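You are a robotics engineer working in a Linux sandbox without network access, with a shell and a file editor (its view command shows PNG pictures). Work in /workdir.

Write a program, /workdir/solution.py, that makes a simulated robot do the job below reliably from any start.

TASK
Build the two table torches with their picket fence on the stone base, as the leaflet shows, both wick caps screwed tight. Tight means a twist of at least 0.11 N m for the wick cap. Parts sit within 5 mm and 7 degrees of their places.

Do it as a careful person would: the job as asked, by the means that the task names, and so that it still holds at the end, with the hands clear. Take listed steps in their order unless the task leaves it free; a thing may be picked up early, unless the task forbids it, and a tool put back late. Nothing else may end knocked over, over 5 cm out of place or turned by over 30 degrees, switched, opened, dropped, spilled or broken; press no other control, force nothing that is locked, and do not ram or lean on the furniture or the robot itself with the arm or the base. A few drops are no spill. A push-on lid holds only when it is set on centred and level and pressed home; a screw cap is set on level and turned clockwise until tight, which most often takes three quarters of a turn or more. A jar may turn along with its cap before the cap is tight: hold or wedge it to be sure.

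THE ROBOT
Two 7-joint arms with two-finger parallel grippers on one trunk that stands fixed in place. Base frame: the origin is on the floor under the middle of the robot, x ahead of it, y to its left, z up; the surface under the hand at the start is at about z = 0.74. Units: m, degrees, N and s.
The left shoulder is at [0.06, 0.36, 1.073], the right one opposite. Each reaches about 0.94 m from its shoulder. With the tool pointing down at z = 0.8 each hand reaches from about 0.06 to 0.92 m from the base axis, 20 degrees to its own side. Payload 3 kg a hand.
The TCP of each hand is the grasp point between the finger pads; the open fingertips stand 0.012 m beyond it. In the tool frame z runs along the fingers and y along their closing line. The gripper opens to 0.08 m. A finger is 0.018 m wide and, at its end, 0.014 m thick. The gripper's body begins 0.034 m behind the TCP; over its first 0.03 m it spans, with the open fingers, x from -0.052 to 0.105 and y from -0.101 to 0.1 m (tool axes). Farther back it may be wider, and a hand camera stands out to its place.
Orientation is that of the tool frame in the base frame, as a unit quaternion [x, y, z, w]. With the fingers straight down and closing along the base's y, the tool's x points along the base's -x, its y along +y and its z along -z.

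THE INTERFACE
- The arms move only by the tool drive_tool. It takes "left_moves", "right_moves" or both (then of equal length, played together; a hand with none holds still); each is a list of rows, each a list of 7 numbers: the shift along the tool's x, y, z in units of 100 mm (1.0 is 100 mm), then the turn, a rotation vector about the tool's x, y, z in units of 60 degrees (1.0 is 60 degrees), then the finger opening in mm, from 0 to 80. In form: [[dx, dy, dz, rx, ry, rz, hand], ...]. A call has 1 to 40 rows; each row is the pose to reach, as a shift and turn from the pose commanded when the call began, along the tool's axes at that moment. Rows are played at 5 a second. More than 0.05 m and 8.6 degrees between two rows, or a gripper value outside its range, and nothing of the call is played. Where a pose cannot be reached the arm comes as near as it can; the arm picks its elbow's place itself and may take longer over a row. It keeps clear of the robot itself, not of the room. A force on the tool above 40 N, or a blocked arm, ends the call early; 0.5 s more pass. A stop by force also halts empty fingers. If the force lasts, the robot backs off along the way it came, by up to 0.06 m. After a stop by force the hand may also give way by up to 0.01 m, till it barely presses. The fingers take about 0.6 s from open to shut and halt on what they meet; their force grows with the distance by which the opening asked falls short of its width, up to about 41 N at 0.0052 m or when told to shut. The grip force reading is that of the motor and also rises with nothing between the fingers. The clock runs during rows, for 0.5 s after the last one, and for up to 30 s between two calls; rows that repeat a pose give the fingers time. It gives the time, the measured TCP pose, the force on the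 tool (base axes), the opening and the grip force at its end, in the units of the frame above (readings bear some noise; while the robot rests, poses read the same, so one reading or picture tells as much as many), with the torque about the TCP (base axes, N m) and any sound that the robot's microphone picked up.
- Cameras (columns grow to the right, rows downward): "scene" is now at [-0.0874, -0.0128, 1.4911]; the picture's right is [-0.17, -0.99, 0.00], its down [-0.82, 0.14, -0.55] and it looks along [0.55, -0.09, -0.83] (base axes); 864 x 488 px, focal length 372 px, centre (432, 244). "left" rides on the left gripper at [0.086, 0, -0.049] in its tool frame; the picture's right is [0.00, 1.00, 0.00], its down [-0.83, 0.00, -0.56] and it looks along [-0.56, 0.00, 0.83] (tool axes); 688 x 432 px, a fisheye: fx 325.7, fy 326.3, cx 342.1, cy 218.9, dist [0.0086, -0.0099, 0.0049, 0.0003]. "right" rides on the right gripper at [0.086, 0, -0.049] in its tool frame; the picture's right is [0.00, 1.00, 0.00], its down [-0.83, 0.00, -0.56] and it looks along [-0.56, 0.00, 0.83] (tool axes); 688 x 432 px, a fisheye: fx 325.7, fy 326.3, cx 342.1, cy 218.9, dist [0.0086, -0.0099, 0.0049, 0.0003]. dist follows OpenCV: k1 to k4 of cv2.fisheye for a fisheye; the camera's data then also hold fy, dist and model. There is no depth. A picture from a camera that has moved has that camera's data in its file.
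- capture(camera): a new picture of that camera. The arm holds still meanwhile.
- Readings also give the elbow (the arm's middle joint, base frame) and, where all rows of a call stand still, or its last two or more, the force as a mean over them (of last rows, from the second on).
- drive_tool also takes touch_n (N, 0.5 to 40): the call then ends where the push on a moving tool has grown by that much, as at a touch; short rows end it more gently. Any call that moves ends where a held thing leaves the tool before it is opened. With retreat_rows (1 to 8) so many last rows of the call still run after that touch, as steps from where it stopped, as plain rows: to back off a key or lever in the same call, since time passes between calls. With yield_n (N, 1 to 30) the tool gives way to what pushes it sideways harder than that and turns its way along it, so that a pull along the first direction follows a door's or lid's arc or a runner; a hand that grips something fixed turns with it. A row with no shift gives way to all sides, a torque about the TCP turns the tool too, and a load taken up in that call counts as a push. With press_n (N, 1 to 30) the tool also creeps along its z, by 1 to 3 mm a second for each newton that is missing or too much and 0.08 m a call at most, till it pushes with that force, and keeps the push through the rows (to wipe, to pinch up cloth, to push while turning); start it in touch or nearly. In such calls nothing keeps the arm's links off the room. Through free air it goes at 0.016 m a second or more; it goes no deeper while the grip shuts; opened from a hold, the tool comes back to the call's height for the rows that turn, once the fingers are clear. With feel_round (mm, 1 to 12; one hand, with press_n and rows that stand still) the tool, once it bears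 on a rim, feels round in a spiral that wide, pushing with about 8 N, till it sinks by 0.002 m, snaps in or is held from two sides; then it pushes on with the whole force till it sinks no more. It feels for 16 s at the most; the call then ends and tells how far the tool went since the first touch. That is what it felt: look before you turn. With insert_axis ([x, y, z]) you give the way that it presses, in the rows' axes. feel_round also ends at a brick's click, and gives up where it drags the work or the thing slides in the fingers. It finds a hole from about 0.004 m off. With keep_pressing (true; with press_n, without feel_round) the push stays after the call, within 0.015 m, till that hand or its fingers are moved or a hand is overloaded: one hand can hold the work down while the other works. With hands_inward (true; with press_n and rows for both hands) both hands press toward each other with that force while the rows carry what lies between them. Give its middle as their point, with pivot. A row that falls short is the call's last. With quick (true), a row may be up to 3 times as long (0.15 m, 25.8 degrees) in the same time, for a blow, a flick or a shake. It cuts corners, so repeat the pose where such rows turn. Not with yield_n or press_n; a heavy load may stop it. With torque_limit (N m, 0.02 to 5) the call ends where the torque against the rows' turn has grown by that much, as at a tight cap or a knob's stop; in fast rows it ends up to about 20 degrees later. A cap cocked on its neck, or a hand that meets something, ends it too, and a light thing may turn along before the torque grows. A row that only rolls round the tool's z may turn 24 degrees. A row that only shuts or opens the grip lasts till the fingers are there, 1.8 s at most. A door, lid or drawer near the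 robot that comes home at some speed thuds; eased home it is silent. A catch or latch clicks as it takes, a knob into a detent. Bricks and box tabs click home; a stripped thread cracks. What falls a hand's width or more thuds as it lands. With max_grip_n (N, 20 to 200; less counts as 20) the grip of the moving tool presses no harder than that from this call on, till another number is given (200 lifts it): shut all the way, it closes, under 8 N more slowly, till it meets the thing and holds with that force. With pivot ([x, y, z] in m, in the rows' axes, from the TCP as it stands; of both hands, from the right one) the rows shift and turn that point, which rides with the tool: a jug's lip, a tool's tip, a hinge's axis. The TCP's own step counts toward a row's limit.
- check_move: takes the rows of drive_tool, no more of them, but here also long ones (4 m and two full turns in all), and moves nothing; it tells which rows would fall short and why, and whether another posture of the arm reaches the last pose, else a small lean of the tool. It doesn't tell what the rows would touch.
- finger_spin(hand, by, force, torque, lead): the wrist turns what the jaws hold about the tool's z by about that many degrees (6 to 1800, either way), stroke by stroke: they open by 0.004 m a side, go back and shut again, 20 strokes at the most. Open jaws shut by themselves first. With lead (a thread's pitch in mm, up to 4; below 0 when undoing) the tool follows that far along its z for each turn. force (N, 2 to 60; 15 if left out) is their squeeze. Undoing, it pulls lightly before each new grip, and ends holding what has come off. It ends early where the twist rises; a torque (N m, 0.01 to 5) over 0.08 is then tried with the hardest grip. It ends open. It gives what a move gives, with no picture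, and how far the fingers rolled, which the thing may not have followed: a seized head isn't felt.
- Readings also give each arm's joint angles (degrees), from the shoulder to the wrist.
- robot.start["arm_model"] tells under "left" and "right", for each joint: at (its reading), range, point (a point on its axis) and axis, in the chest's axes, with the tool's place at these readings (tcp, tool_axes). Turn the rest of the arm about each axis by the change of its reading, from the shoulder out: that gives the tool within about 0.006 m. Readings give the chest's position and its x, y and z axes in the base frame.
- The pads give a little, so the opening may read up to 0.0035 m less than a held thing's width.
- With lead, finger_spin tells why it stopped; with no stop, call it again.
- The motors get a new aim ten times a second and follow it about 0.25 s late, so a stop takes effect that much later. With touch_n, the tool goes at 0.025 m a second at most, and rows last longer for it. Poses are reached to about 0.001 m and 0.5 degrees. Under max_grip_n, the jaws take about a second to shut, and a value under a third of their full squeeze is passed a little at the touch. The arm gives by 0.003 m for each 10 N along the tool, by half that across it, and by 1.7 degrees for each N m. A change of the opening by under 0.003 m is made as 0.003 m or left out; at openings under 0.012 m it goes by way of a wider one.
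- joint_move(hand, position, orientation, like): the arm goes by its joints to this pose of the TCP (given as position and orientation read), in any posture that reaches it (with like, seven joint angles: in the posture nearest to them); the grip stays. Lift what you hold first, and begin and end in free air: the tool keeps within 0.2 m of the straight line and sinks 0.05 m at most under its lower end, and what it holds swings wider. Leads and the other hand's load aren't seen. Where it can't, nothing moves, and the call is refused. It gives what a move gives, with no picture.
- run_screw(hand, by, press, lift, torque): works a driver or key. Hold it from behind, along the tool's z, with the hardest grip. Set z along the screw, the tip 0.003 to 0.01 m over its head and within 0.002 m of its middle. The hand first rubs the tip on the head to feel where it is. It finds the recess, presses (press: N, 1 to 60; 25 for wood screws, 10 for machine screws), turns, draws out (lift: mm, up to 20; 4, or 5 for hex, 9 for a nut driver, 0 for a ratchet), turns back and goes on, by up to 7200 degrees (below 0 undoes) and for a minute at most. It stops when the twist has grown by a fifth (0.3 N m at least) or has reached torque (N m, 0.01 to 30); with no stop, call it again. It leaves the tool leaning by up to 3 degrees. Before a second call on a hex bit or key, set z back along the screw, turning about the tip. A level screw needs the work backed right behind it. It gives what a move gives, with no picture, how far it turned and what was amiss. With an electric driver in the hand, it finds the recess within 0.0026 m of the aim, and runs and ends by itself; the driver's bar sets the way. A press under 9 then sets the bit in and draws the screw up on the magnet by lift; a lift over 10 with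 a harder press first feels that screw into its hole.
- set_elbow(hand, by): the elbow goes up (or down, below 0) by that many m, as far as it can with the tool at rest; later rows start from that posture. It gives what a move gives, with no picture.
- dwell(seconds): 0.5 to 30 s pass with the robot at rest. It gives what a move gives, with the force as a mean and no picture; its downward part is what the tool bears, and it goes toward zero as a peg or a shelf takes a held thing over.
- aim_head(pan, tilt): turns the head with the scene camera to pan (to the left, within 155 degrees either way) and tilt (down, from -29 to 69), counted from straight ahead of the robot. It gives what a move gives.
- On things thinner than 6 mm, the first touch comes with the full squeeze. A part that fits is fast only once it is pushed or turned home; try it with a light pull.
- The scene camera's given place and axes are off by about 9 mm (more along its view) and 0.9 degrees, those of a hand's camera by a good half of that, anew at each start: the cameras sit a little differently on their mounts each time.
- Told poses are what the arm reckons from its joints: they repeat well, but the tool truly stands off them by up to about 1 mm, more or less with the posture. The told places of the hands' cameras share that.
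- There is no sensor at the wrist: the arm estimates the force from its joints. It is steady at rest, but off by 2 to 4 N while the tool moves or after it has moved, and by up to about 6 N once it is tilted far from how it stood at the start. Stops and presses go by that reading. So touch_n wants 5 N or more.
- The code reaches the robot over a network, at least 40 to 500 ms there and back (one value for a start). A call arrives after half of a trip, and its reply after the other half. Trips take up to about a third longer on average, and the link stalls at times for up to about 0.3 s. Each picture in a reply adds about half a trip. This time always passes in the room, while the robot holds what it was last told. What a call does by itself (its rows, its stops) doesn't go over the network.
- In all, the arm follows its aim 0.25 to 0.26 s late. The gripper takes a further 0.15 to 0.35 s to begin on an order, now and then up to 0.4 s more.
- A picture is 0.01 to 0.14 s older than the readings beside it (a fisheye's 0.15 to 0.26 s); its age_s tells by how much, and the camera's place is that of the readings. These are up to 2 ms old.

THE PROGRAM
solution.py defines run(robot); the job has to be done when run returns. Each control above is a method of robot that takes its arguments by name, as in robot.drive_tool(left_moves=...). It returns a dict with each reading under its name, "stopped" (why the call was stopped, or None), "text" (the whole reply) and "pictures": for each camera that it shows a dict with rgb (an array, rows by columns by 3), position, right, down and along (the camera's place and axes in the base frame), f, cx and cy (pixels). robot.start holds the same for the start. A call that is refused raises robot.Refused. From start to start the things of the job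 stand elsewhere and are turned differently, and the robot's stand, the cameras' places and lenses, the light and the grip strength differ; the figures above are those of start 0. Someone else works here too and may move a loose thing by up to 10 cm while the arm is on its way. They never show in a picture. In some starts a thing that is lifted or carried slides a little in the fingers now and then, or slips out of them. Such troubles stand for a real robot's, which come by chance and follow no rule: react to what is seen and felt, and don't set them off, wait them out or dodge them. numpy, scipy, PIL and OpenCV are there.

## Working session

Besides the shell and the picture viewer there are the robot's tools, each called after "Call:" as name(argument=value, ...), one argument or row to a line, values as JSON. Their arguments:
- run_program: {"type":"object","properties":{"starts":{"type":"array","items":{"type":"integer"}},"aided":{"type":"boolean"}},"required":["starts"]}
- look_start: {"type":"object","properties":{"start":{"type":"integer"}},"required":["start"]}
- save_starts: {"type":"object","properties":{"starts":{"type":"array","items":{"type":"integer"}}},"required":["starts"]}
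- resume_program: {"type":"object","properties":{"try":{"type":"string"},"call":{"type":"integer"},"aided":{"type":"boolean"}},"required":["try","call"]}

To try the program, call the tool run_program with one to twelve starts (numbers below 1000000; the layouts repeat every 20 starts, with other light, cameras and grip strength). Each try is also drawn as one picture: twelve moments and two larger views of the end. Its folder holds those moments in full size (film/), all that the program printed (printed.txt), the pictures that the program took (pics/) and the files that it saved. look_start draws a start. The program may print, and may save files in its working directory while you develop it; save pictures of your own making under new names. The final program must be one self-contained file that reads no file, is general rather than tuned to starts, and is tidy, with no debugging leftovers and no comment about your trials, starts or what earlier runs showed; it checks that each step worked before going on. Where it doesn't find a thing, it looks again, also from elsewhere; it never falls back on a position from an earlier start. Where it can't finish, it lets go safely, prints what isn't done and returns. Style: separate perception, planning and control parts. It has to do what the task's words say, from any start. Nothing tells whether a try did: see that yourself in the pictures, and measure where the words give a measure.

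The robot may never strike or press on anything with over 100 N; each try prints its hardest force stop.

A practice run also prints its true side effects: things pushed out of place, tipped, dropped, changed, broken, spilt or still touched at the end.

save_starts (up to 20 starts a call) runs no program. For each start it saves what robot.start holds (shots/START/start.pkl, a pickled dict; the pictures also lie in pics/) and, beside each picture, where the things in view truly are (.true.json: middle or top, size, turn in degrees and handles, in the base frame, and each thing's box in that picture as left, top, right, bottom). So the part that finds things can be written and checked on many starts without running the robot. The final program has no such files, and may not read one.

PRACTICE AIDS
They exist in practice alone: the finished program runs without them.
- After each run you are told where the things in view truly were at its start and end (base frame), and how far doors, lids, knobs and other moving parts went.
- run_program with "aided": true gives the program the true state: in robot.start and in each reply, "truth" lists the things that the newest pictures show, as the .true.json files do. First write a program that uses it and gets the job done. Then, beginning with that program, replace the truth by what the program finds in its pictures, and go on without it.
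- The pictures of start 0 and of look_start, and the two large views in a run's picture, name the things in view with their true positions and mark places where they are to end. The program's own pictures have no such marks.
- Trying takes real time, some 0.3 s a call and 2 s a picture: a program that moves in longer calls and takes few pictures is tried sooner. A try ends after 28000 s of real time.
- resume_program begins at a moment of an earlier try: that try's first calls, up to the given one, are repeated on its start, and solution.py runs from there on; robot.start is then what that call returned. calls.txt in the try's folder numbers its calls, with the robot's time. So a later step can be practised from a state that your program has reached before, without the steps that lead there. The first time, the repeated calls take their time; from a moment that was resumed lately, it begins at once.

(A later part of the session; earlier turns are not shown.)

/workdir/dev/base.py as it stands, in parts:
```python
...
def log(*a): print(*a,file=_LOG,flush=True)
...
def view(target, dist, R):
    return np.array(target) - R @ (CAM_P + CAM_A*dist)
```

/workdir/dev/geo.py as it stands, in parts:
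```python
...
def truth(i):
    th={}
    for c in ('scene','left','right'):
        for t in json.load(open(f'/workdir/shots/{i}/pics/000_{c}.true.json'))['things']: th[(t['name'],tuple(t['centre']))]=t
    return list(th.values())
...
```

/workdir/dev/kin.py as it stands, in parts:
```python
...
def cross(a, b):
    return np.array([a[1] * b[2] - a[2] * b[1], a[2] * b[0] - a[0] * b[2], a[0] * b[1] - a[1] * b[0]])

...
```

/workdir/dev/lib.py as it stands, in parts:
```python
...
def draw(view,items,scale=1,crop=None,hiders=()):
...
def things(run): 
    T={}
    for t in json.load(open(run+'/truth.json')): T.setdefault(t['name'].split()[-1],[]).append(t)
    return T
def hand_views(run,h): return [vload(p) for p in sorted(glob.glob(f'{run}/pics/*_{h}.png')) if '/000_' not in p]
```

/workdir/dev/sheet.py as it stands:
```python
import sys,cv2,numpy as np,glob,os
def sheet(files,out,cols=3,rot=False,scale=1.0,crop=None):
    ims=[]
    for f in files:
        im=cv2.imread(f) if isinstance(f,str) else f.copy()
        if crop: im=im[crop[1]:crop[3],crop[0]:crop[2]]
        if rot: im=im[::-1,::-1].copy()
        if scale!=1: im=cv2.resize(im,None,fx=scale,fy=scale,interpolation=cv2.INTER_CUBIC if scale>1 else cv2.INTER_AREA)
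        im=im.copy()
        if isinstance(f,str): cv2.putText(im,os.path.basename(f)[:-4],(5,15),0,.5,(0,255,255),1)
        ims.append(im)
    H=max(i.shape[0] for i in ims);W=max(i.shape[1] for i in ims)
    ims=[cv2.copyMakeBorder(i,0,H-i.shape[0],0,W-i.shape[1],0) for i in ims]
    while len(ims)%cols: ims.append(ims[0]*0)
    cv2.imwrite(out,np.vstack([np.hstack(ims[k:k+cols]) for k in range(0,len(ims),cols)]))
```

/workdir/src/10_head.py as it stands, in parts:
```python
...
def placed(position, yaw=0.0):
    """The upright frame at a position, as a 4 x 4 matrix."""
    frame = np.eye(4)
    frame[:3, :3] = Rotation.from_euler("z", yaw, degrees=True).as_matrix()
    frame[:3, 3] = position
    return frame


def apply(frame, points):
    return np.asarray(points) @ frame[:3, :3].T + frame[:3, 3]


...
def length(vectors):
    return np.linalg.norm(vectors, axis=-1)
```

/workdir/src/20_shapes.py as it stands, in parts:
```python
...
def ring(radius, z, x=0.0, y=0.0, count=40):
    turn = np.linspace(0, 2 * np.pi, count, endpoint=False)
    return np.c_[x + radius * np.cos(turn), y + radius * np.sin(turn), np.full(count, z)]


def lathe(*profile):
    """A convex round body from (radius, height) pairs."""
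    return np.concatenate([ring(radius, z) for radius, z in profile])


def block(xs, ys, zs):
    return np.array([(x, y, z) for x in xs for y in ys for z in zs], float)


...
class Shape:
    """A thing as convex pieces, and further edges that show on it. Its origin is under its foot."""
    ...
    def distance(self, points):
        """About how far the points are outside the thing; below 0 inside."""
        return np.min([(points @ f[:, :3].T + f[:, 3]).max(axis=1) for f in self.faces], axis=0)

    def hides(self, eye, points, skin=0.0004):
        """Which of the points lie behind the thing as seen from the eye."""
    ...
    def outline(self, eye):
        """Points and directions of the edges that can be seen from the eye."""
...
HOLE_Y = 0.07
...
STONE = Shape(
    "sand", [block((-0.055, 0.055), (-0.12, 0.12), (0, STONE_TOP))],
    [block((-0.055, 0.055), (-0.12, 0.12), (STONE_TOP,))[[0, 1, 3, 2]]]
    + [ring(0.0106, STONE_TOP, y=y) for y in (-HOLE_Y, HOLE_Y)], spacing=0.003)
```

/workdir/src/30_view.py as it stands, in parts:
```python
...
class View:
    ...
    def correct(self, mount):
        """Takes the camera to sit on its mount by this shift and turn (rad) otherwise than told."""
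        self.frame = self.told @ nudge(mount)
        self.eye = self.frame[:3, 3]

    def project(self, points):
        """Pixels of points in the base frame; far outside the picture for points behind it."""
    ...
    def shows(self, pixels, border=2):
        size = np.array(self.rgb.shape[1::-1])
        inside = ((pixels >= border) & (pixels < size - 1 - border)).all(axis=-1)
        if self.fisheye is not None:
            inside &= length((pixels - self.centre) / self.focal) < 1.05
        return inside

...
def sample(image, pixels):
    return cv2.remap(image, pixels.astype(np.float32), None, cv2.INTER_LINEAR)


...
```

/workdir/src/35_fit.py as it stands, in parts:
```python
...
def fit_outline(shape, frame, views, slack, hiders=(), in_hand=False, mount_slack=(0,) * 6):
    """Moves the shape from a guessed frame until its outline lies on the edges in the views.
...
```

View /workdir/view/a.png

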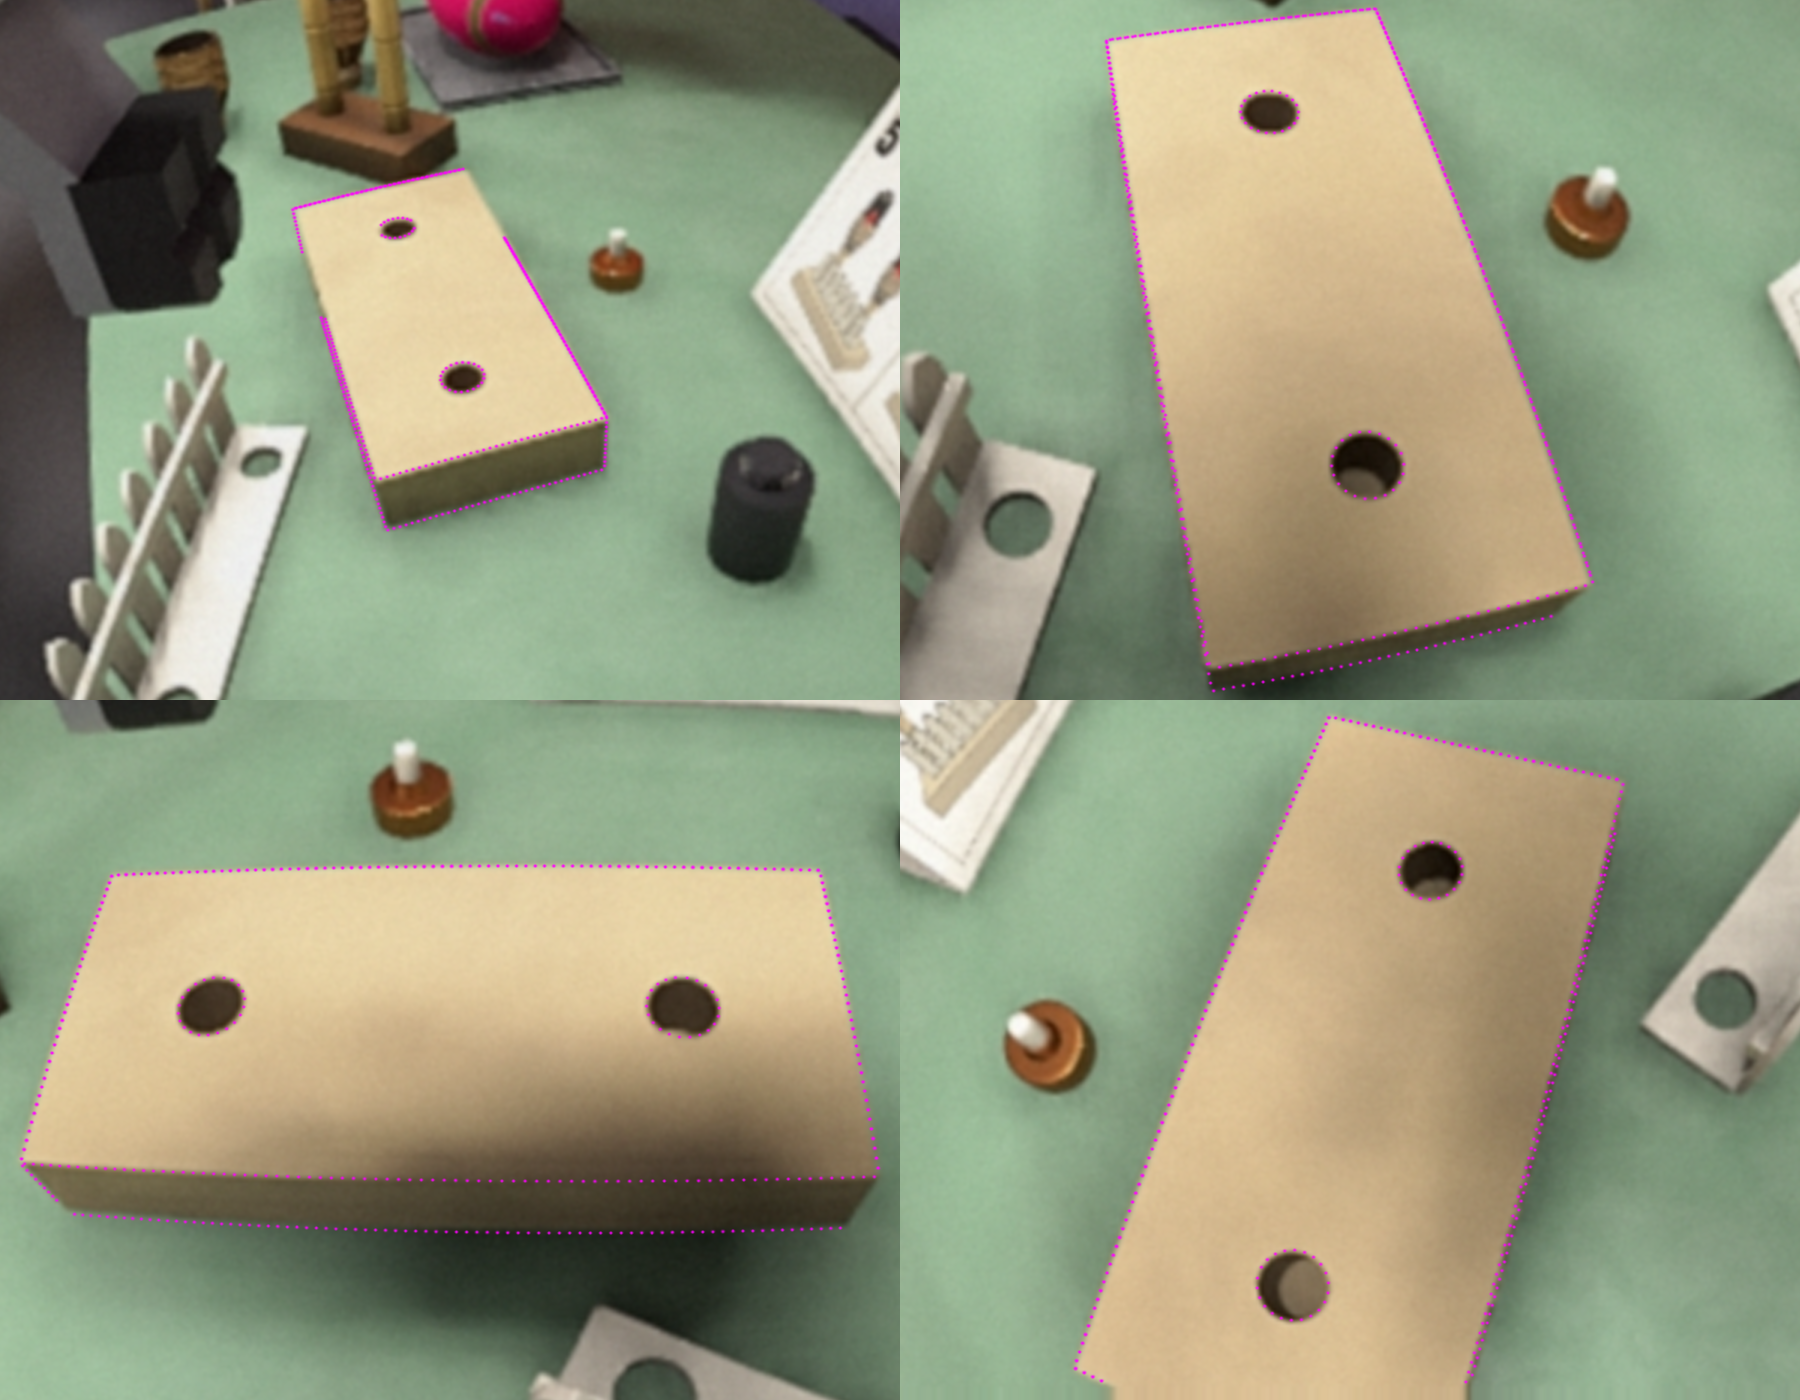

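```bash
cd /workdir/dev; cat >> lib.py <<'E'
def calibrated(run):
    T=things(run); c=np.array(T['stone'][0]['centre']); F=placed([c[0],c[1],TABLE]); out={}
    for h in ('left','right'):
        V=hand_views(run,h)
        f=fit_outline(STONE,F,V,(.004,.004,.0005,.05,.05,1),mount_slack=(.004,.004,.005,.4,.4,.4))
        for v in V: v.correct(f.mount)
        out[h]=V
    return T,out
def rectify(view,origin,ex,ey,xr,yr,res=0.0002,grid=0.01):
    X,Y=np.meshgrid(np.arange(xr[0],xr[1],res),np.arange(yr[1],yr[0],-res))
    im=cv2.remap(view.rgb[:,:,::-1].copy(),view.project(origin+X[...,None]*ex+Y[...,None]*ey).astype(np.float32),None,cv2.INTER_CUBIC)
    im=(255*(im/255.)**0.7).astype(np.uint8)
    for x in np.arange(np.ceil(xr[0]/grid)*grid,xr[1],grid):
        for y in np.arange(np.ceil(yr[0]/grid)*grid,yr[1],grid):
            p=(int(round((x-xr[0])/res)),int(round((yr[1]-y)/res))); cv2.drawMarker(im,p,(0,0,255) if abs(x)<1e-6 or abs(y)<1e-6 else (255,255,0),0,5,1)
    return im
RUNS=[r for r in sorted(glob.glob('/workdir/runs/013_*')) if os.path.exists(r+'/truth.json')]
E
cat > t_rect.py <<'E'
from lib import *
C=[calibrated(r) for r in RUNS]
ims=[]
for name,H in (('basket',.088),('canister',.065),('cap',.033),('cane',.14)):
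    c=[]
    for T,Vs in C:
        for t in T[name]:
            o=np.array(t['centre']); o[2]=t['foot_top_z'][0]
            for v in Vs['left']+Vs['right']:
                d=o+[0,0,H/2]-v.eye
                if v.shows(v.project(np.array([o,o+[0,0,H]])),30).all(): c.append((length(d)/ (np.hypot(*d[:2])/length(d))**1.5,len(c),v,o,d))
    c.sort()
    for _,_,v,o,d in c[:4]:
        ex=np.cross(d,UP); ex/=length(ex); ims.append(rectify(v,o,ex,UP,(-.04,.04),(-.03,.12) if name!='cane' else (.01,.16)))
sheet(ims,'/workdir/view/a.png',cols=8,scale=0.62)
ims=[]
for T,Vs in C:
    t=T['fence'][0]; o=np.array(t['centre']); o[2]=TABLE; F=placed(o,t['yaw']+90)
    for v in Vs['left']+Vs['right']:
        e=apply(np.linalg.inv(F),v.eye)
        if v.shows(v.project(apply(F,block((-.02,.02),(-.09,.09),(0,.078))))).all(): ims.append((e,v,F))
A=sorted(ims,key=lambda a:a[0][0]/length(a[0])**3); B=sorted(ims,key=lambda a:-a[0][2]/length(a[0])**3+abs(a[0][0]-.03)*50)
out=[rectify(v,apply(F,[x,0,0]),F[:3,1],UP,(-.11,.11),(-.02,.09),res=.00025) for (e,v,F),x in ((A[0],-.0215),(A[1],-.0215),(A[-1],-.015),(A[-2],-.015))]
out+=[rectify(v,apply(F,[0,0,.004]),F[:3,1],F[:3,0],(-.11,.11),(-.055,.055),res=.00025) for e,v,F in B[:2]]
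print([a[0] for a in (A[0],A[1],A[-1],A[-2],B[0],B[1])])
sheet(out,'/workdir/view/b.png',cols=2)
E
python t_rect.py
```

```text
[array([-0.0576,  0.0179,  0.2731]), array([-0.0554,  0.0716,  0.2659]), array([ 0.0712, -0.0784,  0.2743]), array([0.0962, 0.068 , 0.3083]), array([ 0.0213, -0.091 ,  0.2664]), array([-0.0056,  0.0375,  0.2741])]
```

View /workdir/view/a.png

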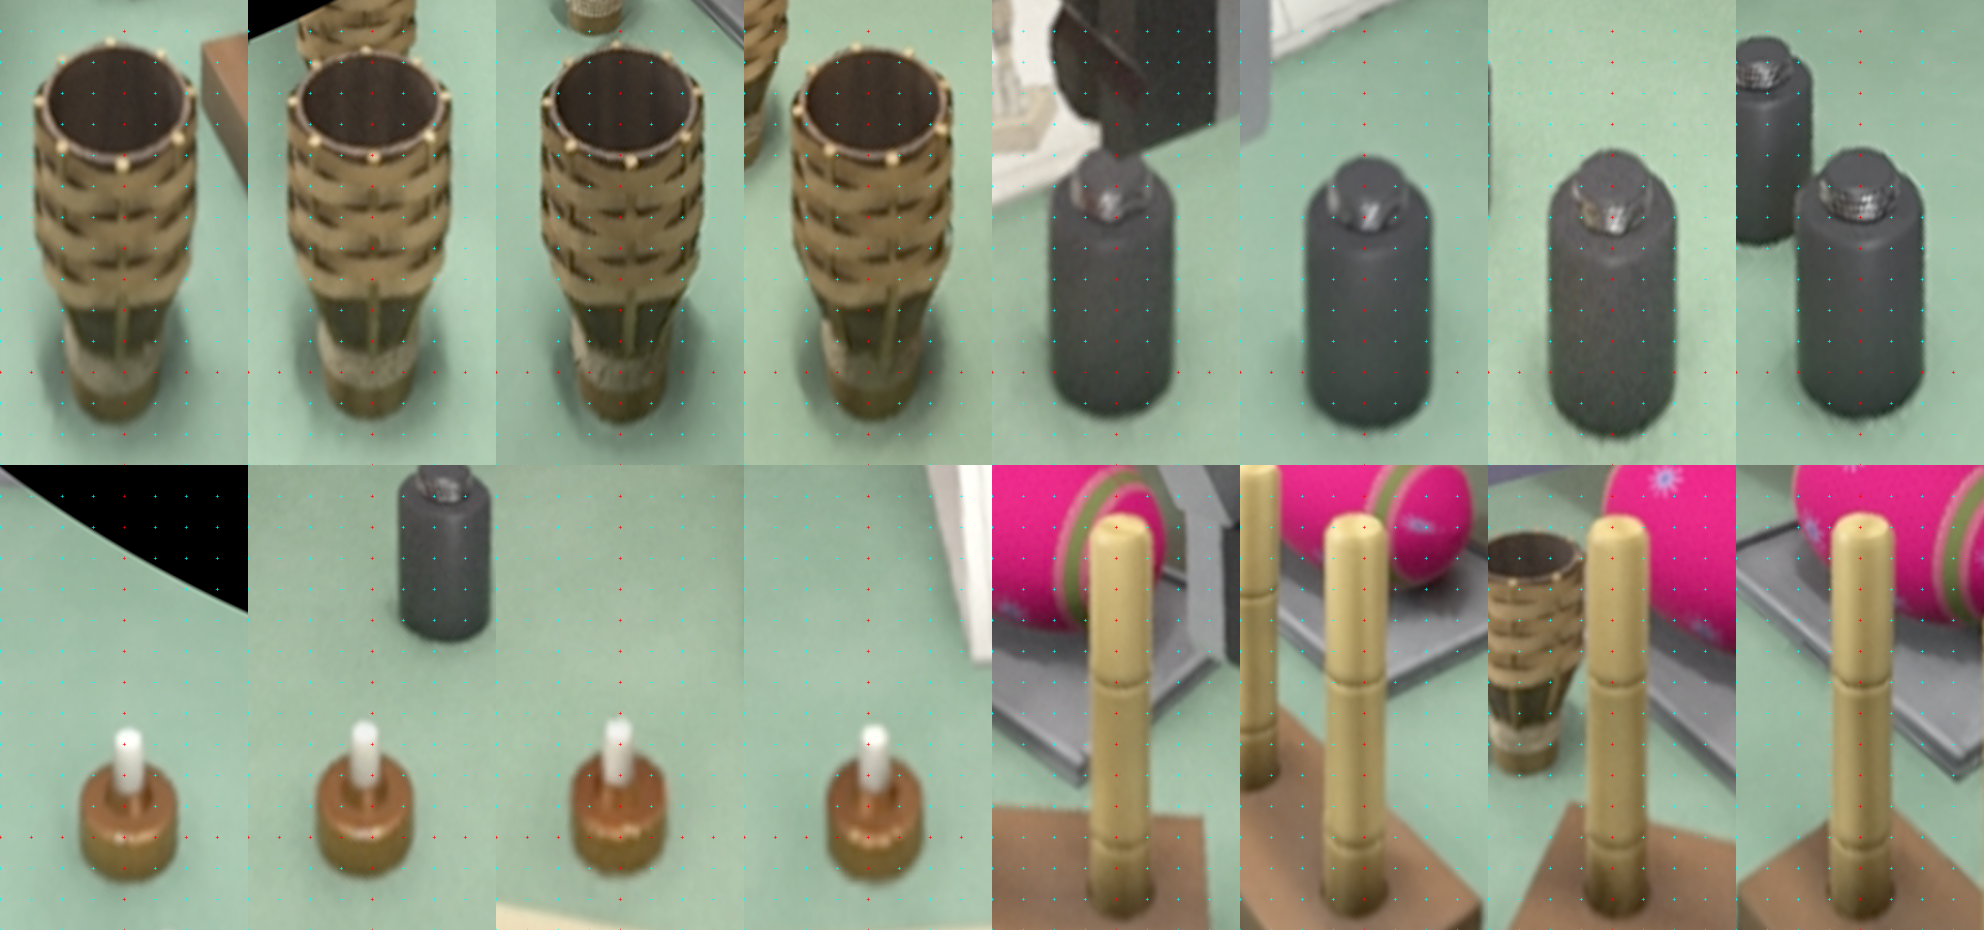

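View /workdir/view/b.png

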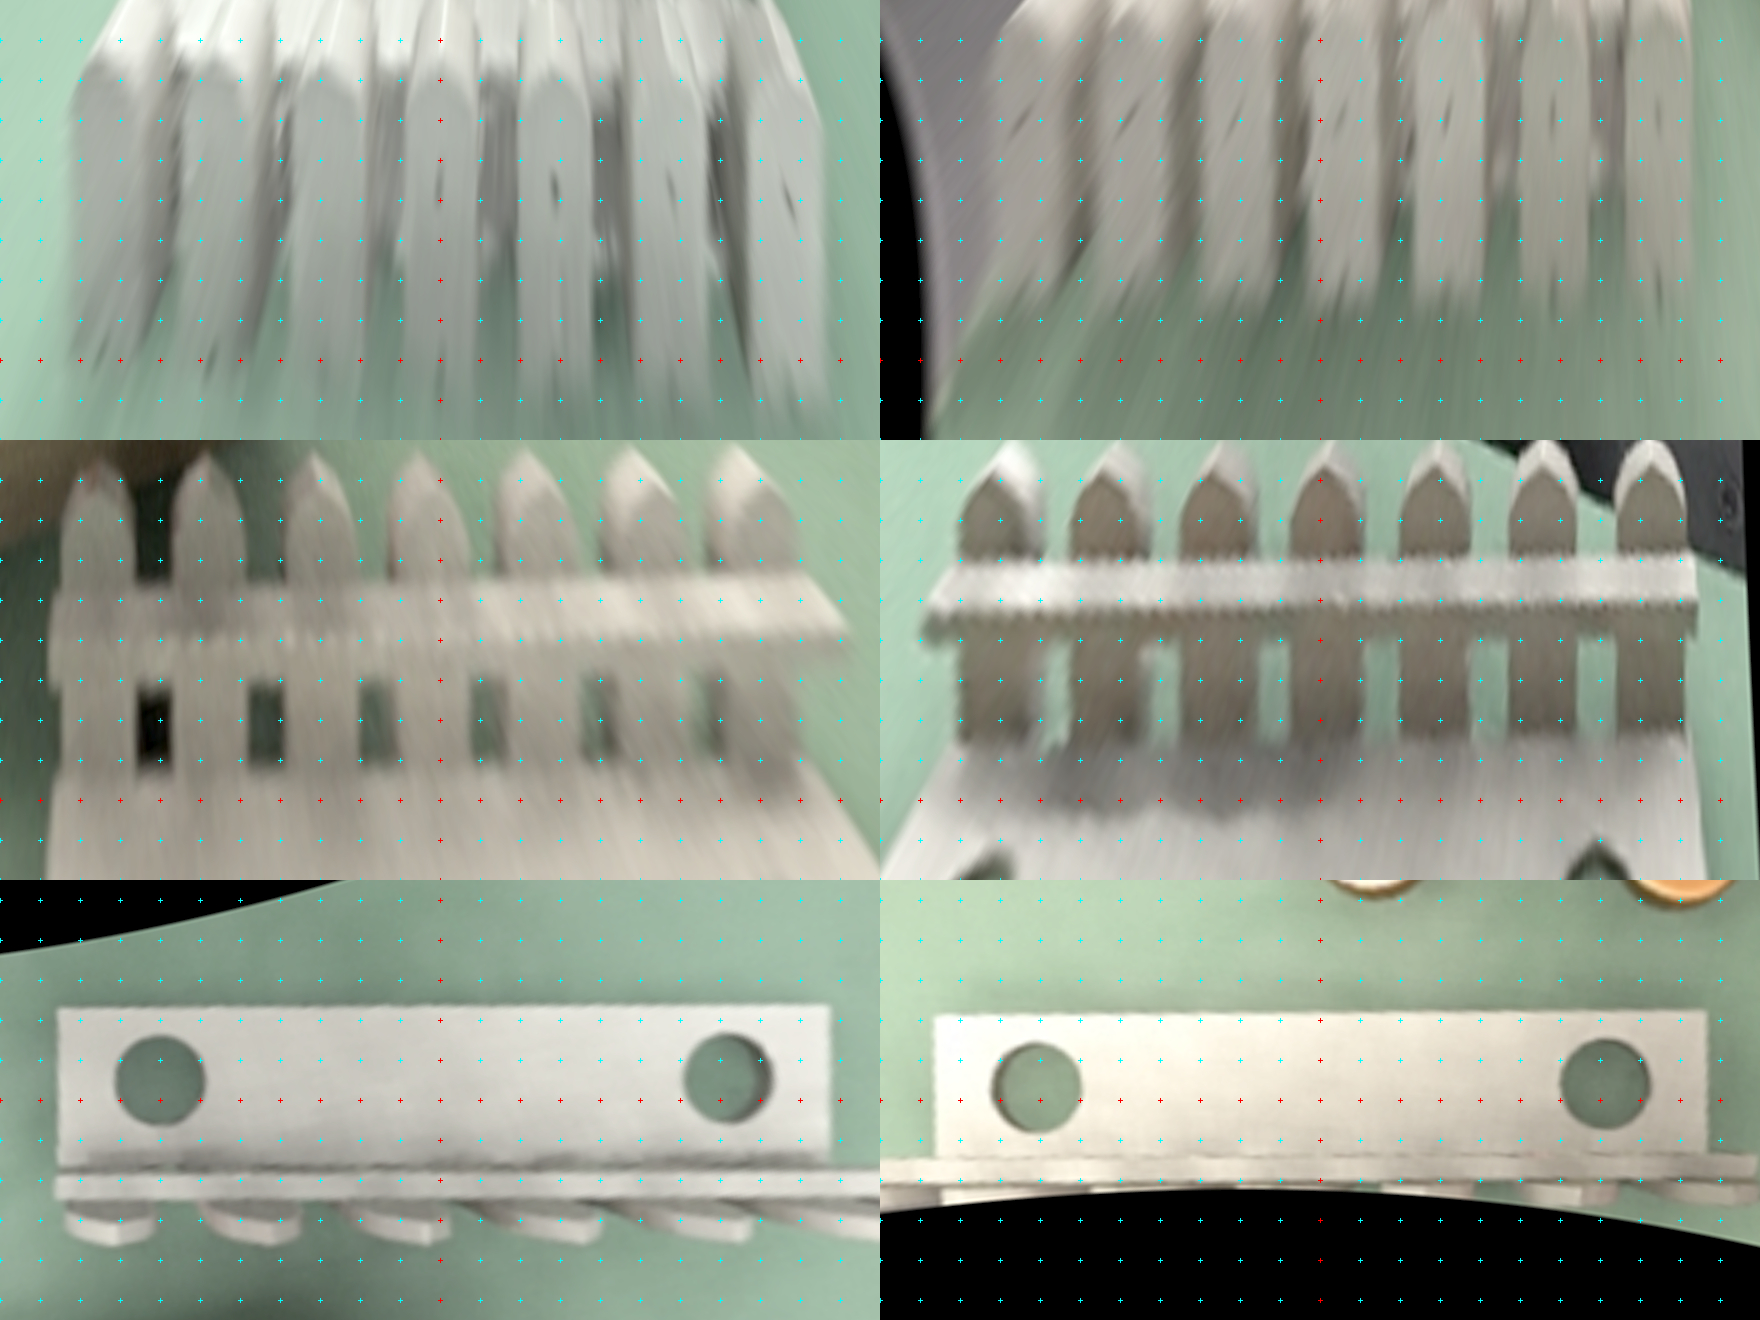

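```bash
cd /workdir/dev; cat > dims.py <<'E'
from lib import *
def mk_fence(p):
    a,b,t,pt,w,pitch,sh,top,rt,z0,z1,hr,L=[p[k] for k in 'a b t pt w pitch sh top rt z0 z1 hr L'.split()]
    pk=[np.r_[block((-a-pt,-a),(y-w,y+w),(0,sh)),block((-a-pt,-a),(y,),(top,))] for y in np.arange(-3,4)*pitch]
    return Shape('white',[block((-a,b),(-L,L),(0,t)),block((-a,-a+rt),(-L,L),(z0,z1))]+pk,[ring(hr,t,y=y) for y in (-.07,.07)],spacing=.003)
def mk_basket(p): return Shape('wicker',[lathe((p['r0'],0),(p['r0'],.02)),lathe((p['r1'],p['z0']),(p['r1'],p['z1'])),lathe((p['r0'],p['z2']),(p['r2'],p['z3']),(p['r3'],p['z4']),(p['r4'],p['z5']))],[ring(p['ri'],p['z5'])])
def mk_canister(p): return Shape('black',[lathe((p['r0'],0),(p['r'],p['z0']),(p['r'],p['z1']),(p['r1'],p['z2'])),lathe((p['rn'],.05),(p['rn'],p['zn']))])
def mk_cap(p): return Shape('copper',[lathe((p['r'],0),(p['r'],p['z1']),(p['r1'],p['z2'])),lathe((p['rw'],.012),(p['rw'],p['zw']))],spacing=.0015)
def mk_cane(p): return Shape('bamboo',[lathe((p['r0'],0),(p['r'],p['z0']),(p['r'],.14-p['z0']),(p['r0'],.14))])
P=dict(fence=dict(a=.019,b=.019,t=.005,pt=.004,w=.009,pitch=.0273,sh=.068,top=.078,rt=.004,z0=.044,z1=.054,hr=.0113,L=.095),
 basket=dict(r0=.0135,r1=.0152,z0=.009,z1=.019,z2=.02,r2=.0255,z3=.046,r3=.026,z4=.082,r4=.0245,z5=.088,ri=.022),
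 canister=dict(r0=.0195,r=.0205,z0=.002,z1=.052,r1=.018,z2=.055,rn=.012,zn=.065),
 cap=dict(r=.0155,z1=.012,r1=.0145,z2=.0135,rw=.004,zw=.033),cane=dict(r0=.0085,r=.01,z0=.003))
MK=dict(fence=mk_fence,basket=mk_basket,canister=mk_canister,cap=mk_cap,cane=mk_cane)
def quality(shape,inst):
    s=0;n=0
    for F,V in inst:
        for v in V:
            pts,dr=shape.outline(apply(np.linalg.inv(F),v.eye)); px=v.project(apply(F,pts)); ok=v.shows(px,4); px=px[ok]
            if len(px)==0: continue
            tg=v.project(apply(F,pts[ok]+1e-4*dr[ok]))-px; nr=tg[:,::-1]*[1,-1]/(length(tg)[:,None]+1e-9)
            if not hasattr(v,'im'): v.im=cv2.GaussianBlur(v.rgb.astype(np.float32),(0,0),.6)
            c=sample(v.im,px[:,None]+np.array([-1,1])[:,None]*nr[:,None]); e=length(c[:,1]-c[:,0])/np.sqrt(length(c.mean(1))+30)
            s+=np.tanh(e/5).sum()*5; n+=len(e)
    return s/n
def tune(name,inst,slack,keys=None,rounds=(.001,.0005,.00025)):
    p=dict(P[name])
    for st in rounds:
        sh=MK[name](p); inst=[(fit_outline(sh,F,V,slack).frame,V) for F,V in inst]; best=quality(sh,inst)
        for k in keys or p:
            for sg in (1,-1):
                moved=False
                for _ in range(4):
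                    q=dict(p); q[k]+=sg*st
                    try: x=quality(MK[name](q),inst)
                    except Exception: break
                    if x<=best: break
                    best,p,moved=x,q,True
                if moved: break
        print(name,'%.3f'%best,{k:round(v,4) for k,v in p.items()},flush=True)
    return MK[name](p),inst
if __name__=='__main__':
    C=[calibrated(r) for r in RUNS]; ims=[]
    for name in sys.argv[1:]:
        inst=[]
        for T,Vs in C:
            for t in T[name]:
                o=np.array(t['centre']); o[2]=t['foot_top_z'][0]; F=placed(o,t['yaw']+90 if name=='fence' else 0)
                for h in Vs:
                    V=[v for v in Vs[h] if length(v.eye-o)<(.35 if name=='fence' else .38) and v.shows(v.project(np.array([o,o+[0,0,t['size'][2]]])),30).all() and (v.project(o[None])[0,1]>150)]
                    if len(V)>=2: inst.append((F,V))
        print(name,len(inst))
        sh,inst=tune(name,inst[:10],(.003,.003,0,0,0,1 if name=='fence' else 0))
        for F,V in inst[:4]: ims.append(draw(V[-1],[(sh,F)],2 if name=='fence' else 5,(480,480)))
    sheet(ims,'/workdir/view/%s.png'%('a' if 'fence' in sys.argv else 'b'),cols=4)
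E
(timeout 550 python dims.py fence cane > /tmp/o1 2>&1 &) ; timeout 550 python dims.py basket canister cap; sleep 5; cat /tmp/o1
```

```text
basket 0
fence 0
Traceback (most recent call last):
  File "/workdir/dev/dims.py", line 53, in <module>
    sh,inst=tune(name,inst[:10],(.003,.003,0,0,0,1 if name=='fence' else 0))
            ~~~~^^^^^^^^^^^^^^^^^^^^^^^^^^^^^^^^^^^^^^^^^^^^^^^^^^^^^^^^^^^^
  File "/workdir/dev/dims.py", line 29, in tune
    sh=MK[name](p); inst=[(fit_outline(sh,F,V,slack).frame,V) for F,V in inst]; best=quality(sh,inst)
                                                                                     ~~~~~~~^^^^^^^^^
  File "/workdir/dev/dims.py", line 25, in quality
    return s/n
           ~^~
ZeroDivisionError: division by zeroTraceback (most recent call last):
  File "/workdir/dev/dims.py", line 53, in <module>
    sh,inst=tune(name,inst[:10],(.003,.003,0,0,0,1 if name=='fence' else 0))
            ~~~~^^^^^^^^^^^^^^^^^^^^^^^^^^^^^^^^^^^^^^^^^^^^^^^^^^^^^^^^^^^^
  File "/workdir/dev/dims.py", line 29, in tune
    sh=MK[name](p); inst=[(fit_outline(sh,F,V,slack).frame,V) for F,V in inst]; best=quality(sh,inst)
                                                                                     ~~~~~~~^^^^^^^^^
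  File "/workdir/dev/dims.py", line 25, in quality
    return s/n
           ~^~
ZeroDivisionError: division by zero
```

```bash
cd /workdir/dev; sed -i 's/\[0,1\]>150)/[0,1]<310)/' dims.py; export OMP_NUM_THREADS=1 OPENBLAS_NUM_THREADS=1; (timeout 550 python dims.py fence cane > /tmp/o1 2>&1 &) ; timeout 550 python dims.py basket canister cap; sleep 25; cat /tmp/o1
```

```text
basket 1
basket 3.061 {'r0': 0.0135, 'r1': 0.0162, 'z0': 0.009, 'z1': 0.02, 'z2': 0.02, 'r2': 0.0255, 'z3': 0.049, 'r3': 0.026, 'z4': 0.079, 'r4': 0.0245, 'z5': 0.088, 'ri': 0.022}
basket 3.111 {'r0': 0.013, 'r1': 0.0162, 'z0': 0.009, 'z1': 0.02, 'z2': 0.02, 'r2': 0.0255, 'z3': 0.0495, 'r3': 0.026, 'z4': 0.079, 'r4': 0.0245, 'z5': 0.088, 'ri': 0.0215}
basket 3.127 {'r0': 0.013, 'r1': 0.0162, 'z0': 0.009, 'z1': 0.0198, 'z2': 0.02, 'r2': 0.0255, 'z3': 0.0498, 'r3': 0.026, 'z4': 0.079, 'r4': 0.0245, 'z5': 0.0885, 'ri': 0.0217}
canister 0
fence 7
fence 2.440 {'a': 0.019, 'b': 0.02, 't': 0.008, 'pt': 0.004, 'w': 0.008, 'pitch': 0.0283, 'sh': 0.069, 'top': 0.078, 'rt': 0.003, 'z0': 0.043, 'z1': 0.054, 'hr': 0.0113, 'L': 0.095}
fence 2.572 {'a': 0.019, 'b': 0.02, 't': 0.008, 'pt': 0.004, 'w': 0.009, 'pitch': 0.0278, 'sh': 0.069, 'top': 0.0785, 'rt': 0.003, 'z0': 0.0425, 'z1': 0.054, 'hr': 0.0118, 'L': 0.095}
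fence 2.608 {'a': 0.0187, 'b': 0.0198, 't': 0.0085, 'pt': 0.004, 'w': 0.0088, 'pitch': 0.0281, 'sh': 0.0688, 'top': 0.0785, 'rt': 0.003, 'z0': 0.0425, 'z1': 0.0542, 'hr': 0.0118, 'L': 0.095}
cane 1
cane 2.077 {'r0': 0.0075, 'r': 0.01, 'z0': 0.006}
cane 2.022 {'r0': 0.0075, 'r': 0.01, 'z0': 0.0065}
cane 1.952 {'r0': 0.0075, 'r': 0.01, 'z0': 0.006}Traceback (most recent call last):
  File "/workdir/dev/dims.py", line 53, in <module>
    sh,inst=tune(name,inst[:10],(.003,.003,0,0,0,1 if name=='fence' else 0))
            ~~~~^^^^^^^^^^^^^^^^^^^^^^^^^^^^^^^^^^^^^^^^^^^^^^^^^^^^^^^^^^^^
  File "/workdir/dev/dims.py", line 29, in tune
    sh=MK[name](p); inst=[(fit_outline(sh,F,V,slack).frame,V) for F,V in inst]; best=quality(sh,inst)
                                                                                     ~~~~~~~^^^^^^^^^
  File "/workdir/dev/dims.py", line 25, in quality
    return s/n
           ~^~
ZeroDivisionError: division by zero
```

```bash
cd /workdir/dev; sed -i "s/(.35 if name=='fence' else .38)/(.37 if name=='fence' else .47)/" dims.py; export OMP_NUM_THREADS=1 OPENBLAS_NUM_THREADS=1; (timeout 550 python dims.py fence cane > /tmp/o1 2>&1 &) ; timeout 550 python dims.py basket canister cap; sleep 45; cat /tmp/o1
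```

```text
basket 16
basket 3.303 {'r0': 0.0145, 'r1': 0.0152, 'z0': 0.01, 'z1': 0.019, 'z2': 0.02, 'r2': 0.0255, 'z3': 0.046, 'r3': 0.026, 'z4': 0.082, 'r4': 0.0225, 'z5': 0.089, 'ri': 0.022}
basket 3.411 {'r0': 0.0145, 'r1': 0.0157, 'z0': 0.011, 'z1': 0.019, 'z2': 0.0195, 'r2': 0.0255, 'z3': 0.046, 'r3': 0.026, 'z4': 0.0815, 'r4': 0.0215, 'z5': 0.089, 'ri': 0.0215}
basket 3.428 {'r0': 0.0145, 'r1': 0.0159, 'z0': 0.0112, 'z1': 0.0192, 'z2': 0.0195, 'r2': 0.0255, 'z3': 0.046, 'r3': 0.0257, 'z4': 0.0805, 'r4': 0.0215, 'z5': 0.089, 'ri': 0.0217}
canister 15
canister 3.786 {'r0': 0.0195, 'r': 0.0205, 'z0': 0.002, 'z1': 0.053, 'r1': 0.019, 'z2': 0.055, 'rn': 0.011, 'zn': 0.065}
canister 3.776 {'r0': 0.0195, 'r': 0.0205, 'z0': 0.002, 'z1': 0.052, 'r1': 0.019, 'z2': 0.055, 'rn': 0.011, 'zn': 0.065}
canister 3.802 {'r0': 0.0195, 'r': 0.0205, 'z0': 0.002, 'z1': 0.052, 'r1': 0.0187, 'z2': 0.056, 'rn': 0.0112, 'zn': 0.0648}
cap 21
cap 3.601 {'r': 0.0155, 'z1': 0.013, 'r1': 0.0155, 'z2': 0.0135, 'rw': 0.004, 'zw': 0.033}
cap 3.604 {'r': 0.0155, 'z1': 0.013, 'r1': 0.0155, 'z2': 0.014, 'rw': 0.004, 'zw': 0.033}
cap 3.610 {'r': 0.0155, 'z1': 0.013, 'r1': 0.0152, 'z2': 0.0145, 'rw': 0.004, 'zw': 0.033}
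fence 10
fence 2.587 {'a': 0.019, 'b': 0.02, 't': 0.007, 'pt': 0.004, 'w': 0.009, 'pitch': 0.0283, 'sh': 0.066, 'top': 0.078, 'rt': 0.002, 'z0': 0.046, 'z1': 0.054, 'hr': 0.0113, 'L': 0.095}
fence 2.702 {'a': 0.019, 'b': 0.019, 't': 0.0085, 'pt': 0.0035, 'w': 0.009, 'pitch': 0.0278, 'sh': 0.067, 'top': 0.078, 'rt': 0.0025, 'z0': 0.0465, 'z1': 0.054, 'hr': 0.0118, 'L': 0.095}
fence 2.747 {'a': 0.019, 'b': 0.0187, 't': 0.0085, 'pt': 0.0035, 'w': 0.009, 'pitch': 0.0281, 'sh': 0.067, 'top': 0.078, 'rt': 0.0023, 'z0': 0.0465, 'z1': 0.054, 'hr': 0.0115, 'L': 0.095}
cane 14
cane 2.217 {'r0': 0.0085, 'r': 0.01, 'z0': 0.005}
cane 2.245 {'r0': 0.0085, 'r': 0.0095, 'z0': 0.006}
cane 2.239 {'r0': 0.009, 'r': 0.0097, 'z0': 0.006}
```

```bash
cd /workdir; sleep 20; python -c "
import cv2,numpy as np
cv2.imwrite('view/c.png',cv2.resize(np.vstack([cv2.imread('view/a.png'),cv2.imread('view/b.png')]),None,fx=.75,fy=.75,interpolation=cv2.INTER_AREA))"
```

```text
(no output)
```

View /workdir/view/c.png

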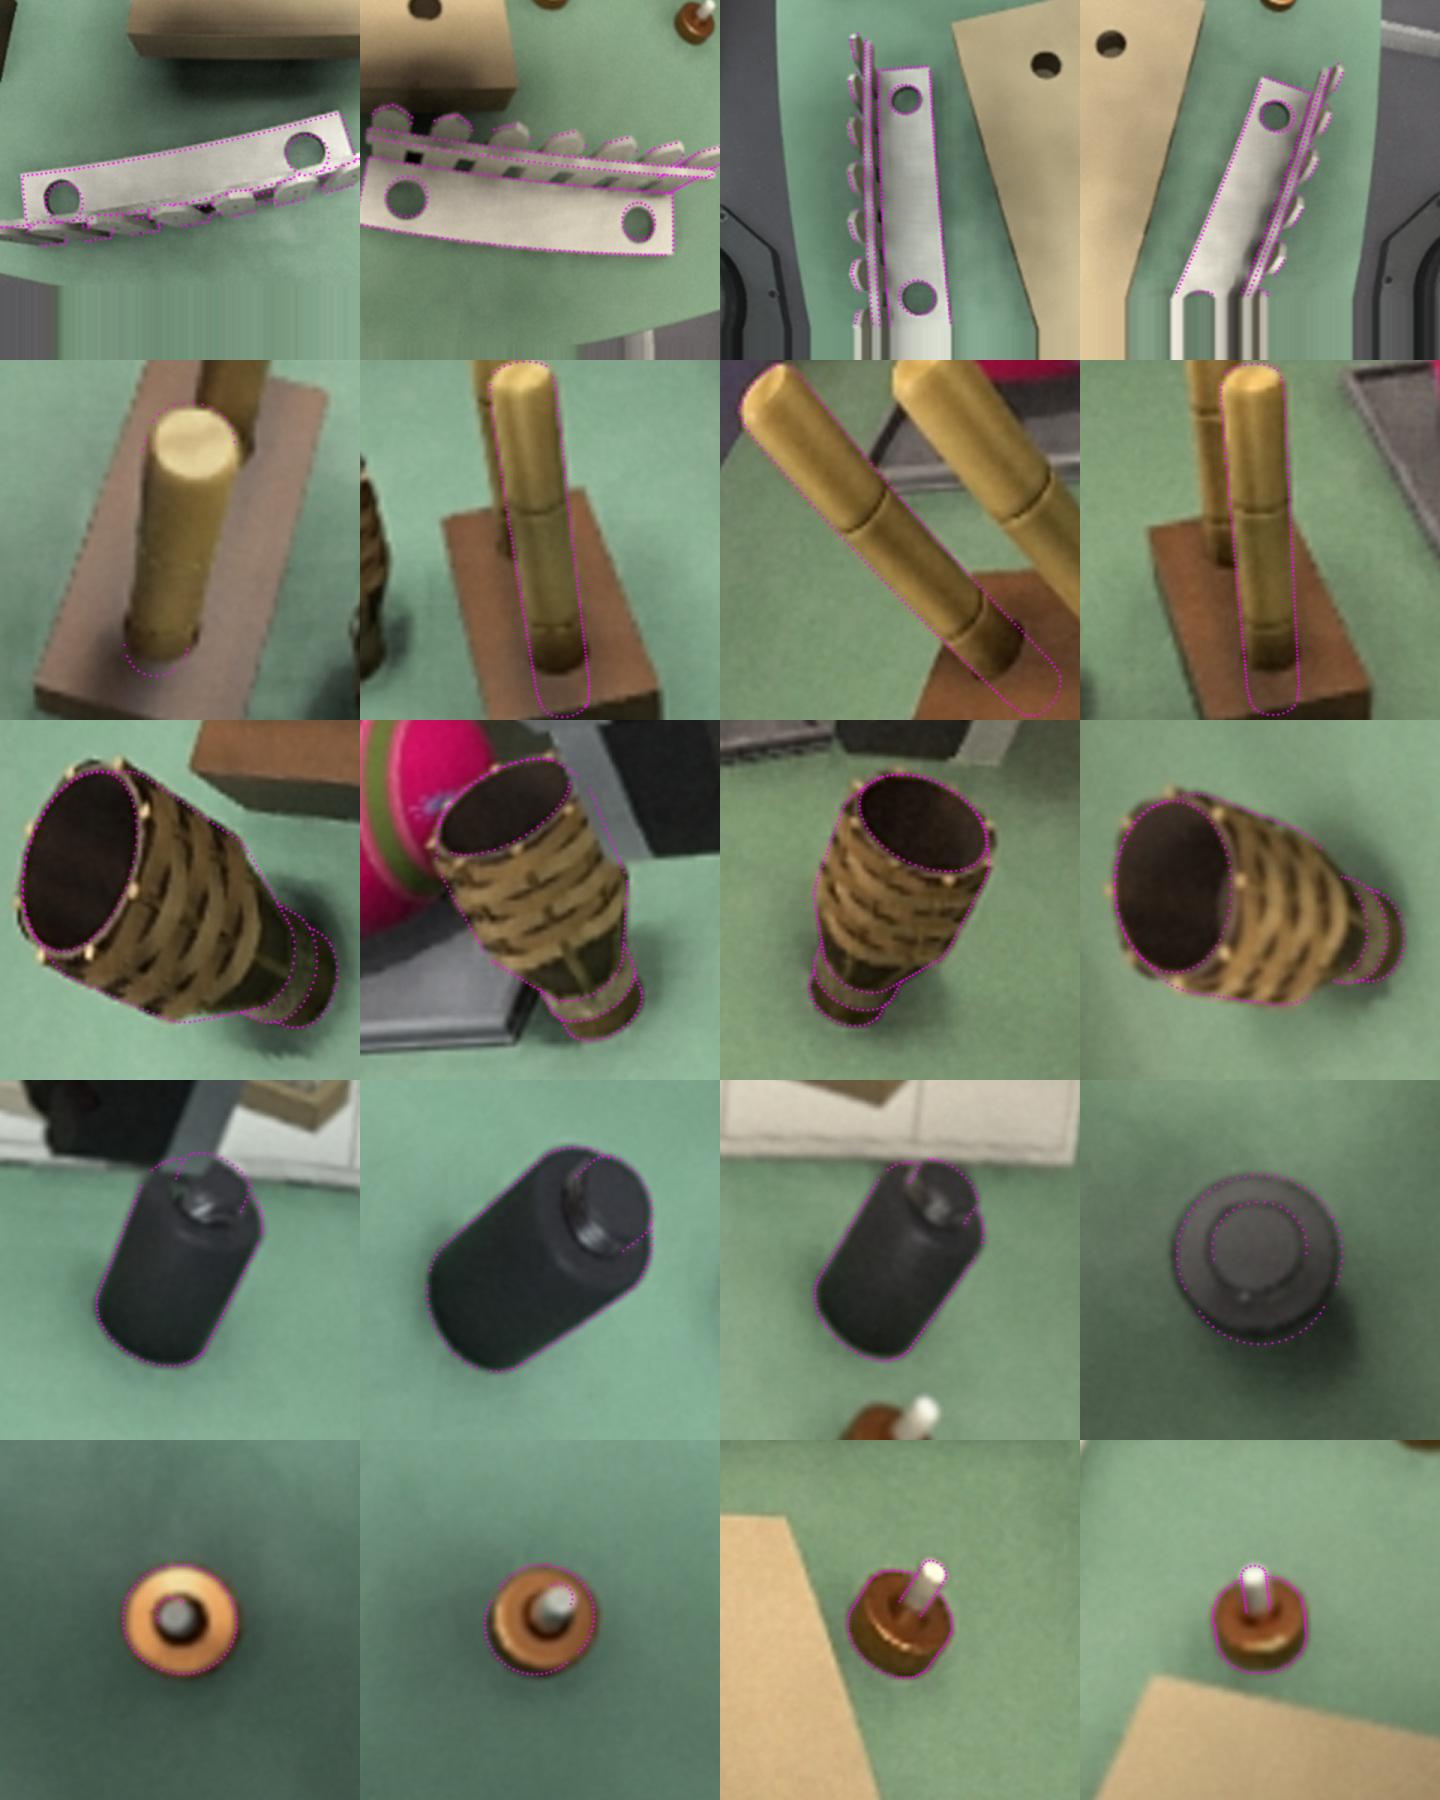

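```bash
cd /workdir/dev; cat >> ../src/20_shapes.py <<'E'
CANE = Shape("bamboo", [lathe((0.0083, 0), (0.0099, 0.005), (0.0099, 0.135), (0.0083, 0.14))])

WALL_X = -0.019
PLATE_TOP = 0.008
FENCE = Shape(
    "white",
    [block((WALL_X, 0.019), (-0.095, 0.095), (0, PLATE_TOP)),
     block((WALL_X, -0.0155), (-0.095, 0.095), (0.046, 0.054))]
    + [np.r_[block((-0.023, WALL_X), (y - 0.009, y + 0.009), (0, 0.067)),
             block((-0.023, WALL_X), (y,), (0.078,))] for y in 0.028 * np.arange(-3, 4)],
    [ring(0.0116, PLATE_TOP, y=y) for y in (-HOLE_Y, HOLE_Y)], spacing=0.003)

BASKET = Shape(
    "wicker",
    [lathe((0.014, 0), (0.014, 0.02)), lathe((0.0157, 0.01), (0.0157, 0.019)),
     lathe((0.0145, 0.02), (0.0255, 0.046), (0.026, 0.081), (0.0235, 0.088))],
    [ring(0.0217, 0.088)])

CANISTER = Shape(
    "black",
    [lathe((0.0195, 0), (0.0205, 0.002), (0.0205, 0.052), (0.0188, 0.055)),
     lathe((0.0115, 0.05), (0.0115, 0.065))])

CAP = Shape(
    "copper",
    [lathe((0.0155, 0), (0.0155, 0.013), (0.015, 0.014)), lathe((0.004, 0.012), (0.004, 0.033))],
    spacing=0.0015)


E
cat >> lib.py <<'E'
SH=dict(stone=STONE,fence=FENCE,cane=CANE,basket=BASKET,canister=CANISTER,cap=CAP)
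def true_frame(name,t):
    o=np.array(t['centre']); o[2]=t['foot_top_z'][0]; F=placed(o,t['yaw']+90 if name in('fence','stone','holder') else 0)
    return F@placed([.002,0,0]) if name=='fence' else F
E
cat > t_col.py <<'E'
from lib import *
import matplotlib; matplotlib.use('Agg'); import matplotlib.pyplot as plt
SH['holder']=Shape('x',[block((-.03,.03),(-.06,.06),(0,.03))])
D={}; rng=np.random.default_rng(0)
for r in RUNS:
    T,Vs=calibrated(r)
    for v in Vs['left']+Vs['right']:
        L=np.log(cv2.GaussianBlur(v.rgb.astype(np.float32),(0,0),1.0)+6); g=(L[...,1]-L[...,0]>.12)&(L[...,1]-L[...,2]>.06); m=np.median(L[g],axis=0); L=L-m
        D.setdefault('wb',[]).append(m)
        al=[(SH[n],true_frame(n,t),n) for n in SH for t in T[n]]
        for sh,F,n in al:
            p=rng.uniform(sh.corners.min(0),sh.corners.max(0),(1500,3)); p=apply(F,p[sh.distance(p)<-.0015][:60]); px=v.project(p); ok=v.shows(px)&(px[:,1]<310)
            for s2,F2,_ in al:
                if F2 is not F: B=np.linalg.inv(F2); ok&=~s2.hides(apply(B,v.eye),apply(B,p),-.002)
            if ok.any(): D.setdefault(n,[]).append(sample(L,px[ok][None])[0])
        c=np.array(T['stone'][0]['centre']); p=np.c_[rng.uniform(-.18,.1,200)+c[0],rng.uniform(-.5,.25,200)+c[1],np.full(200,TABLE)]; px=v.project(p); ok=v.shows(px)&(px[:,1]<310)
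        for s2,F2,_ in al: B=np.linalg.inv(F2); ok&=~s2.hides(apply(B,v.eye),apply(B,p),-.004)
        D.setdefault('table',[]).append(sample(L,px[ok][None])[0])
w=np.array(D.pop('wb')); print('wb',np.percentile(np.c_[w[:,1]-w[:,0],w[:,1]-w[:,2],w[:,1]],[0,50,100],axis=0))
for n,x in D.items():
    x=np.concatenate(x); f=np.c_[x[:,0]-x[:,1]-.28,x[:,1]-x[:,2]+.21,x[:,1]]
    print('%9s'%n,len(f),' | '.join(' '.join('%5.2f'%a for a in np.percentile(f[:,k],[3,15,50,85,97])) for k in range(3)))
E
python t_col.py 2>&1 | tail -20 || true; python -c "import matplotlib" 
```

```text
Traceback (most recent call last):
  File "/workdir/dev/t_col.py", line 2, in <module>
    import matplotlib; matplotlib.use('Agg'); import matplotlib.pyplot as plt
    ^^^^^^^^^^^^^^^^^
ModuleNotFoundError: No module named 'matplotlib'Traceback (most recent call last):
  File "<string>", line 1, in <module>
    import matplotlib
ModuleNotFoundError: No module named 'matplotlib'
```

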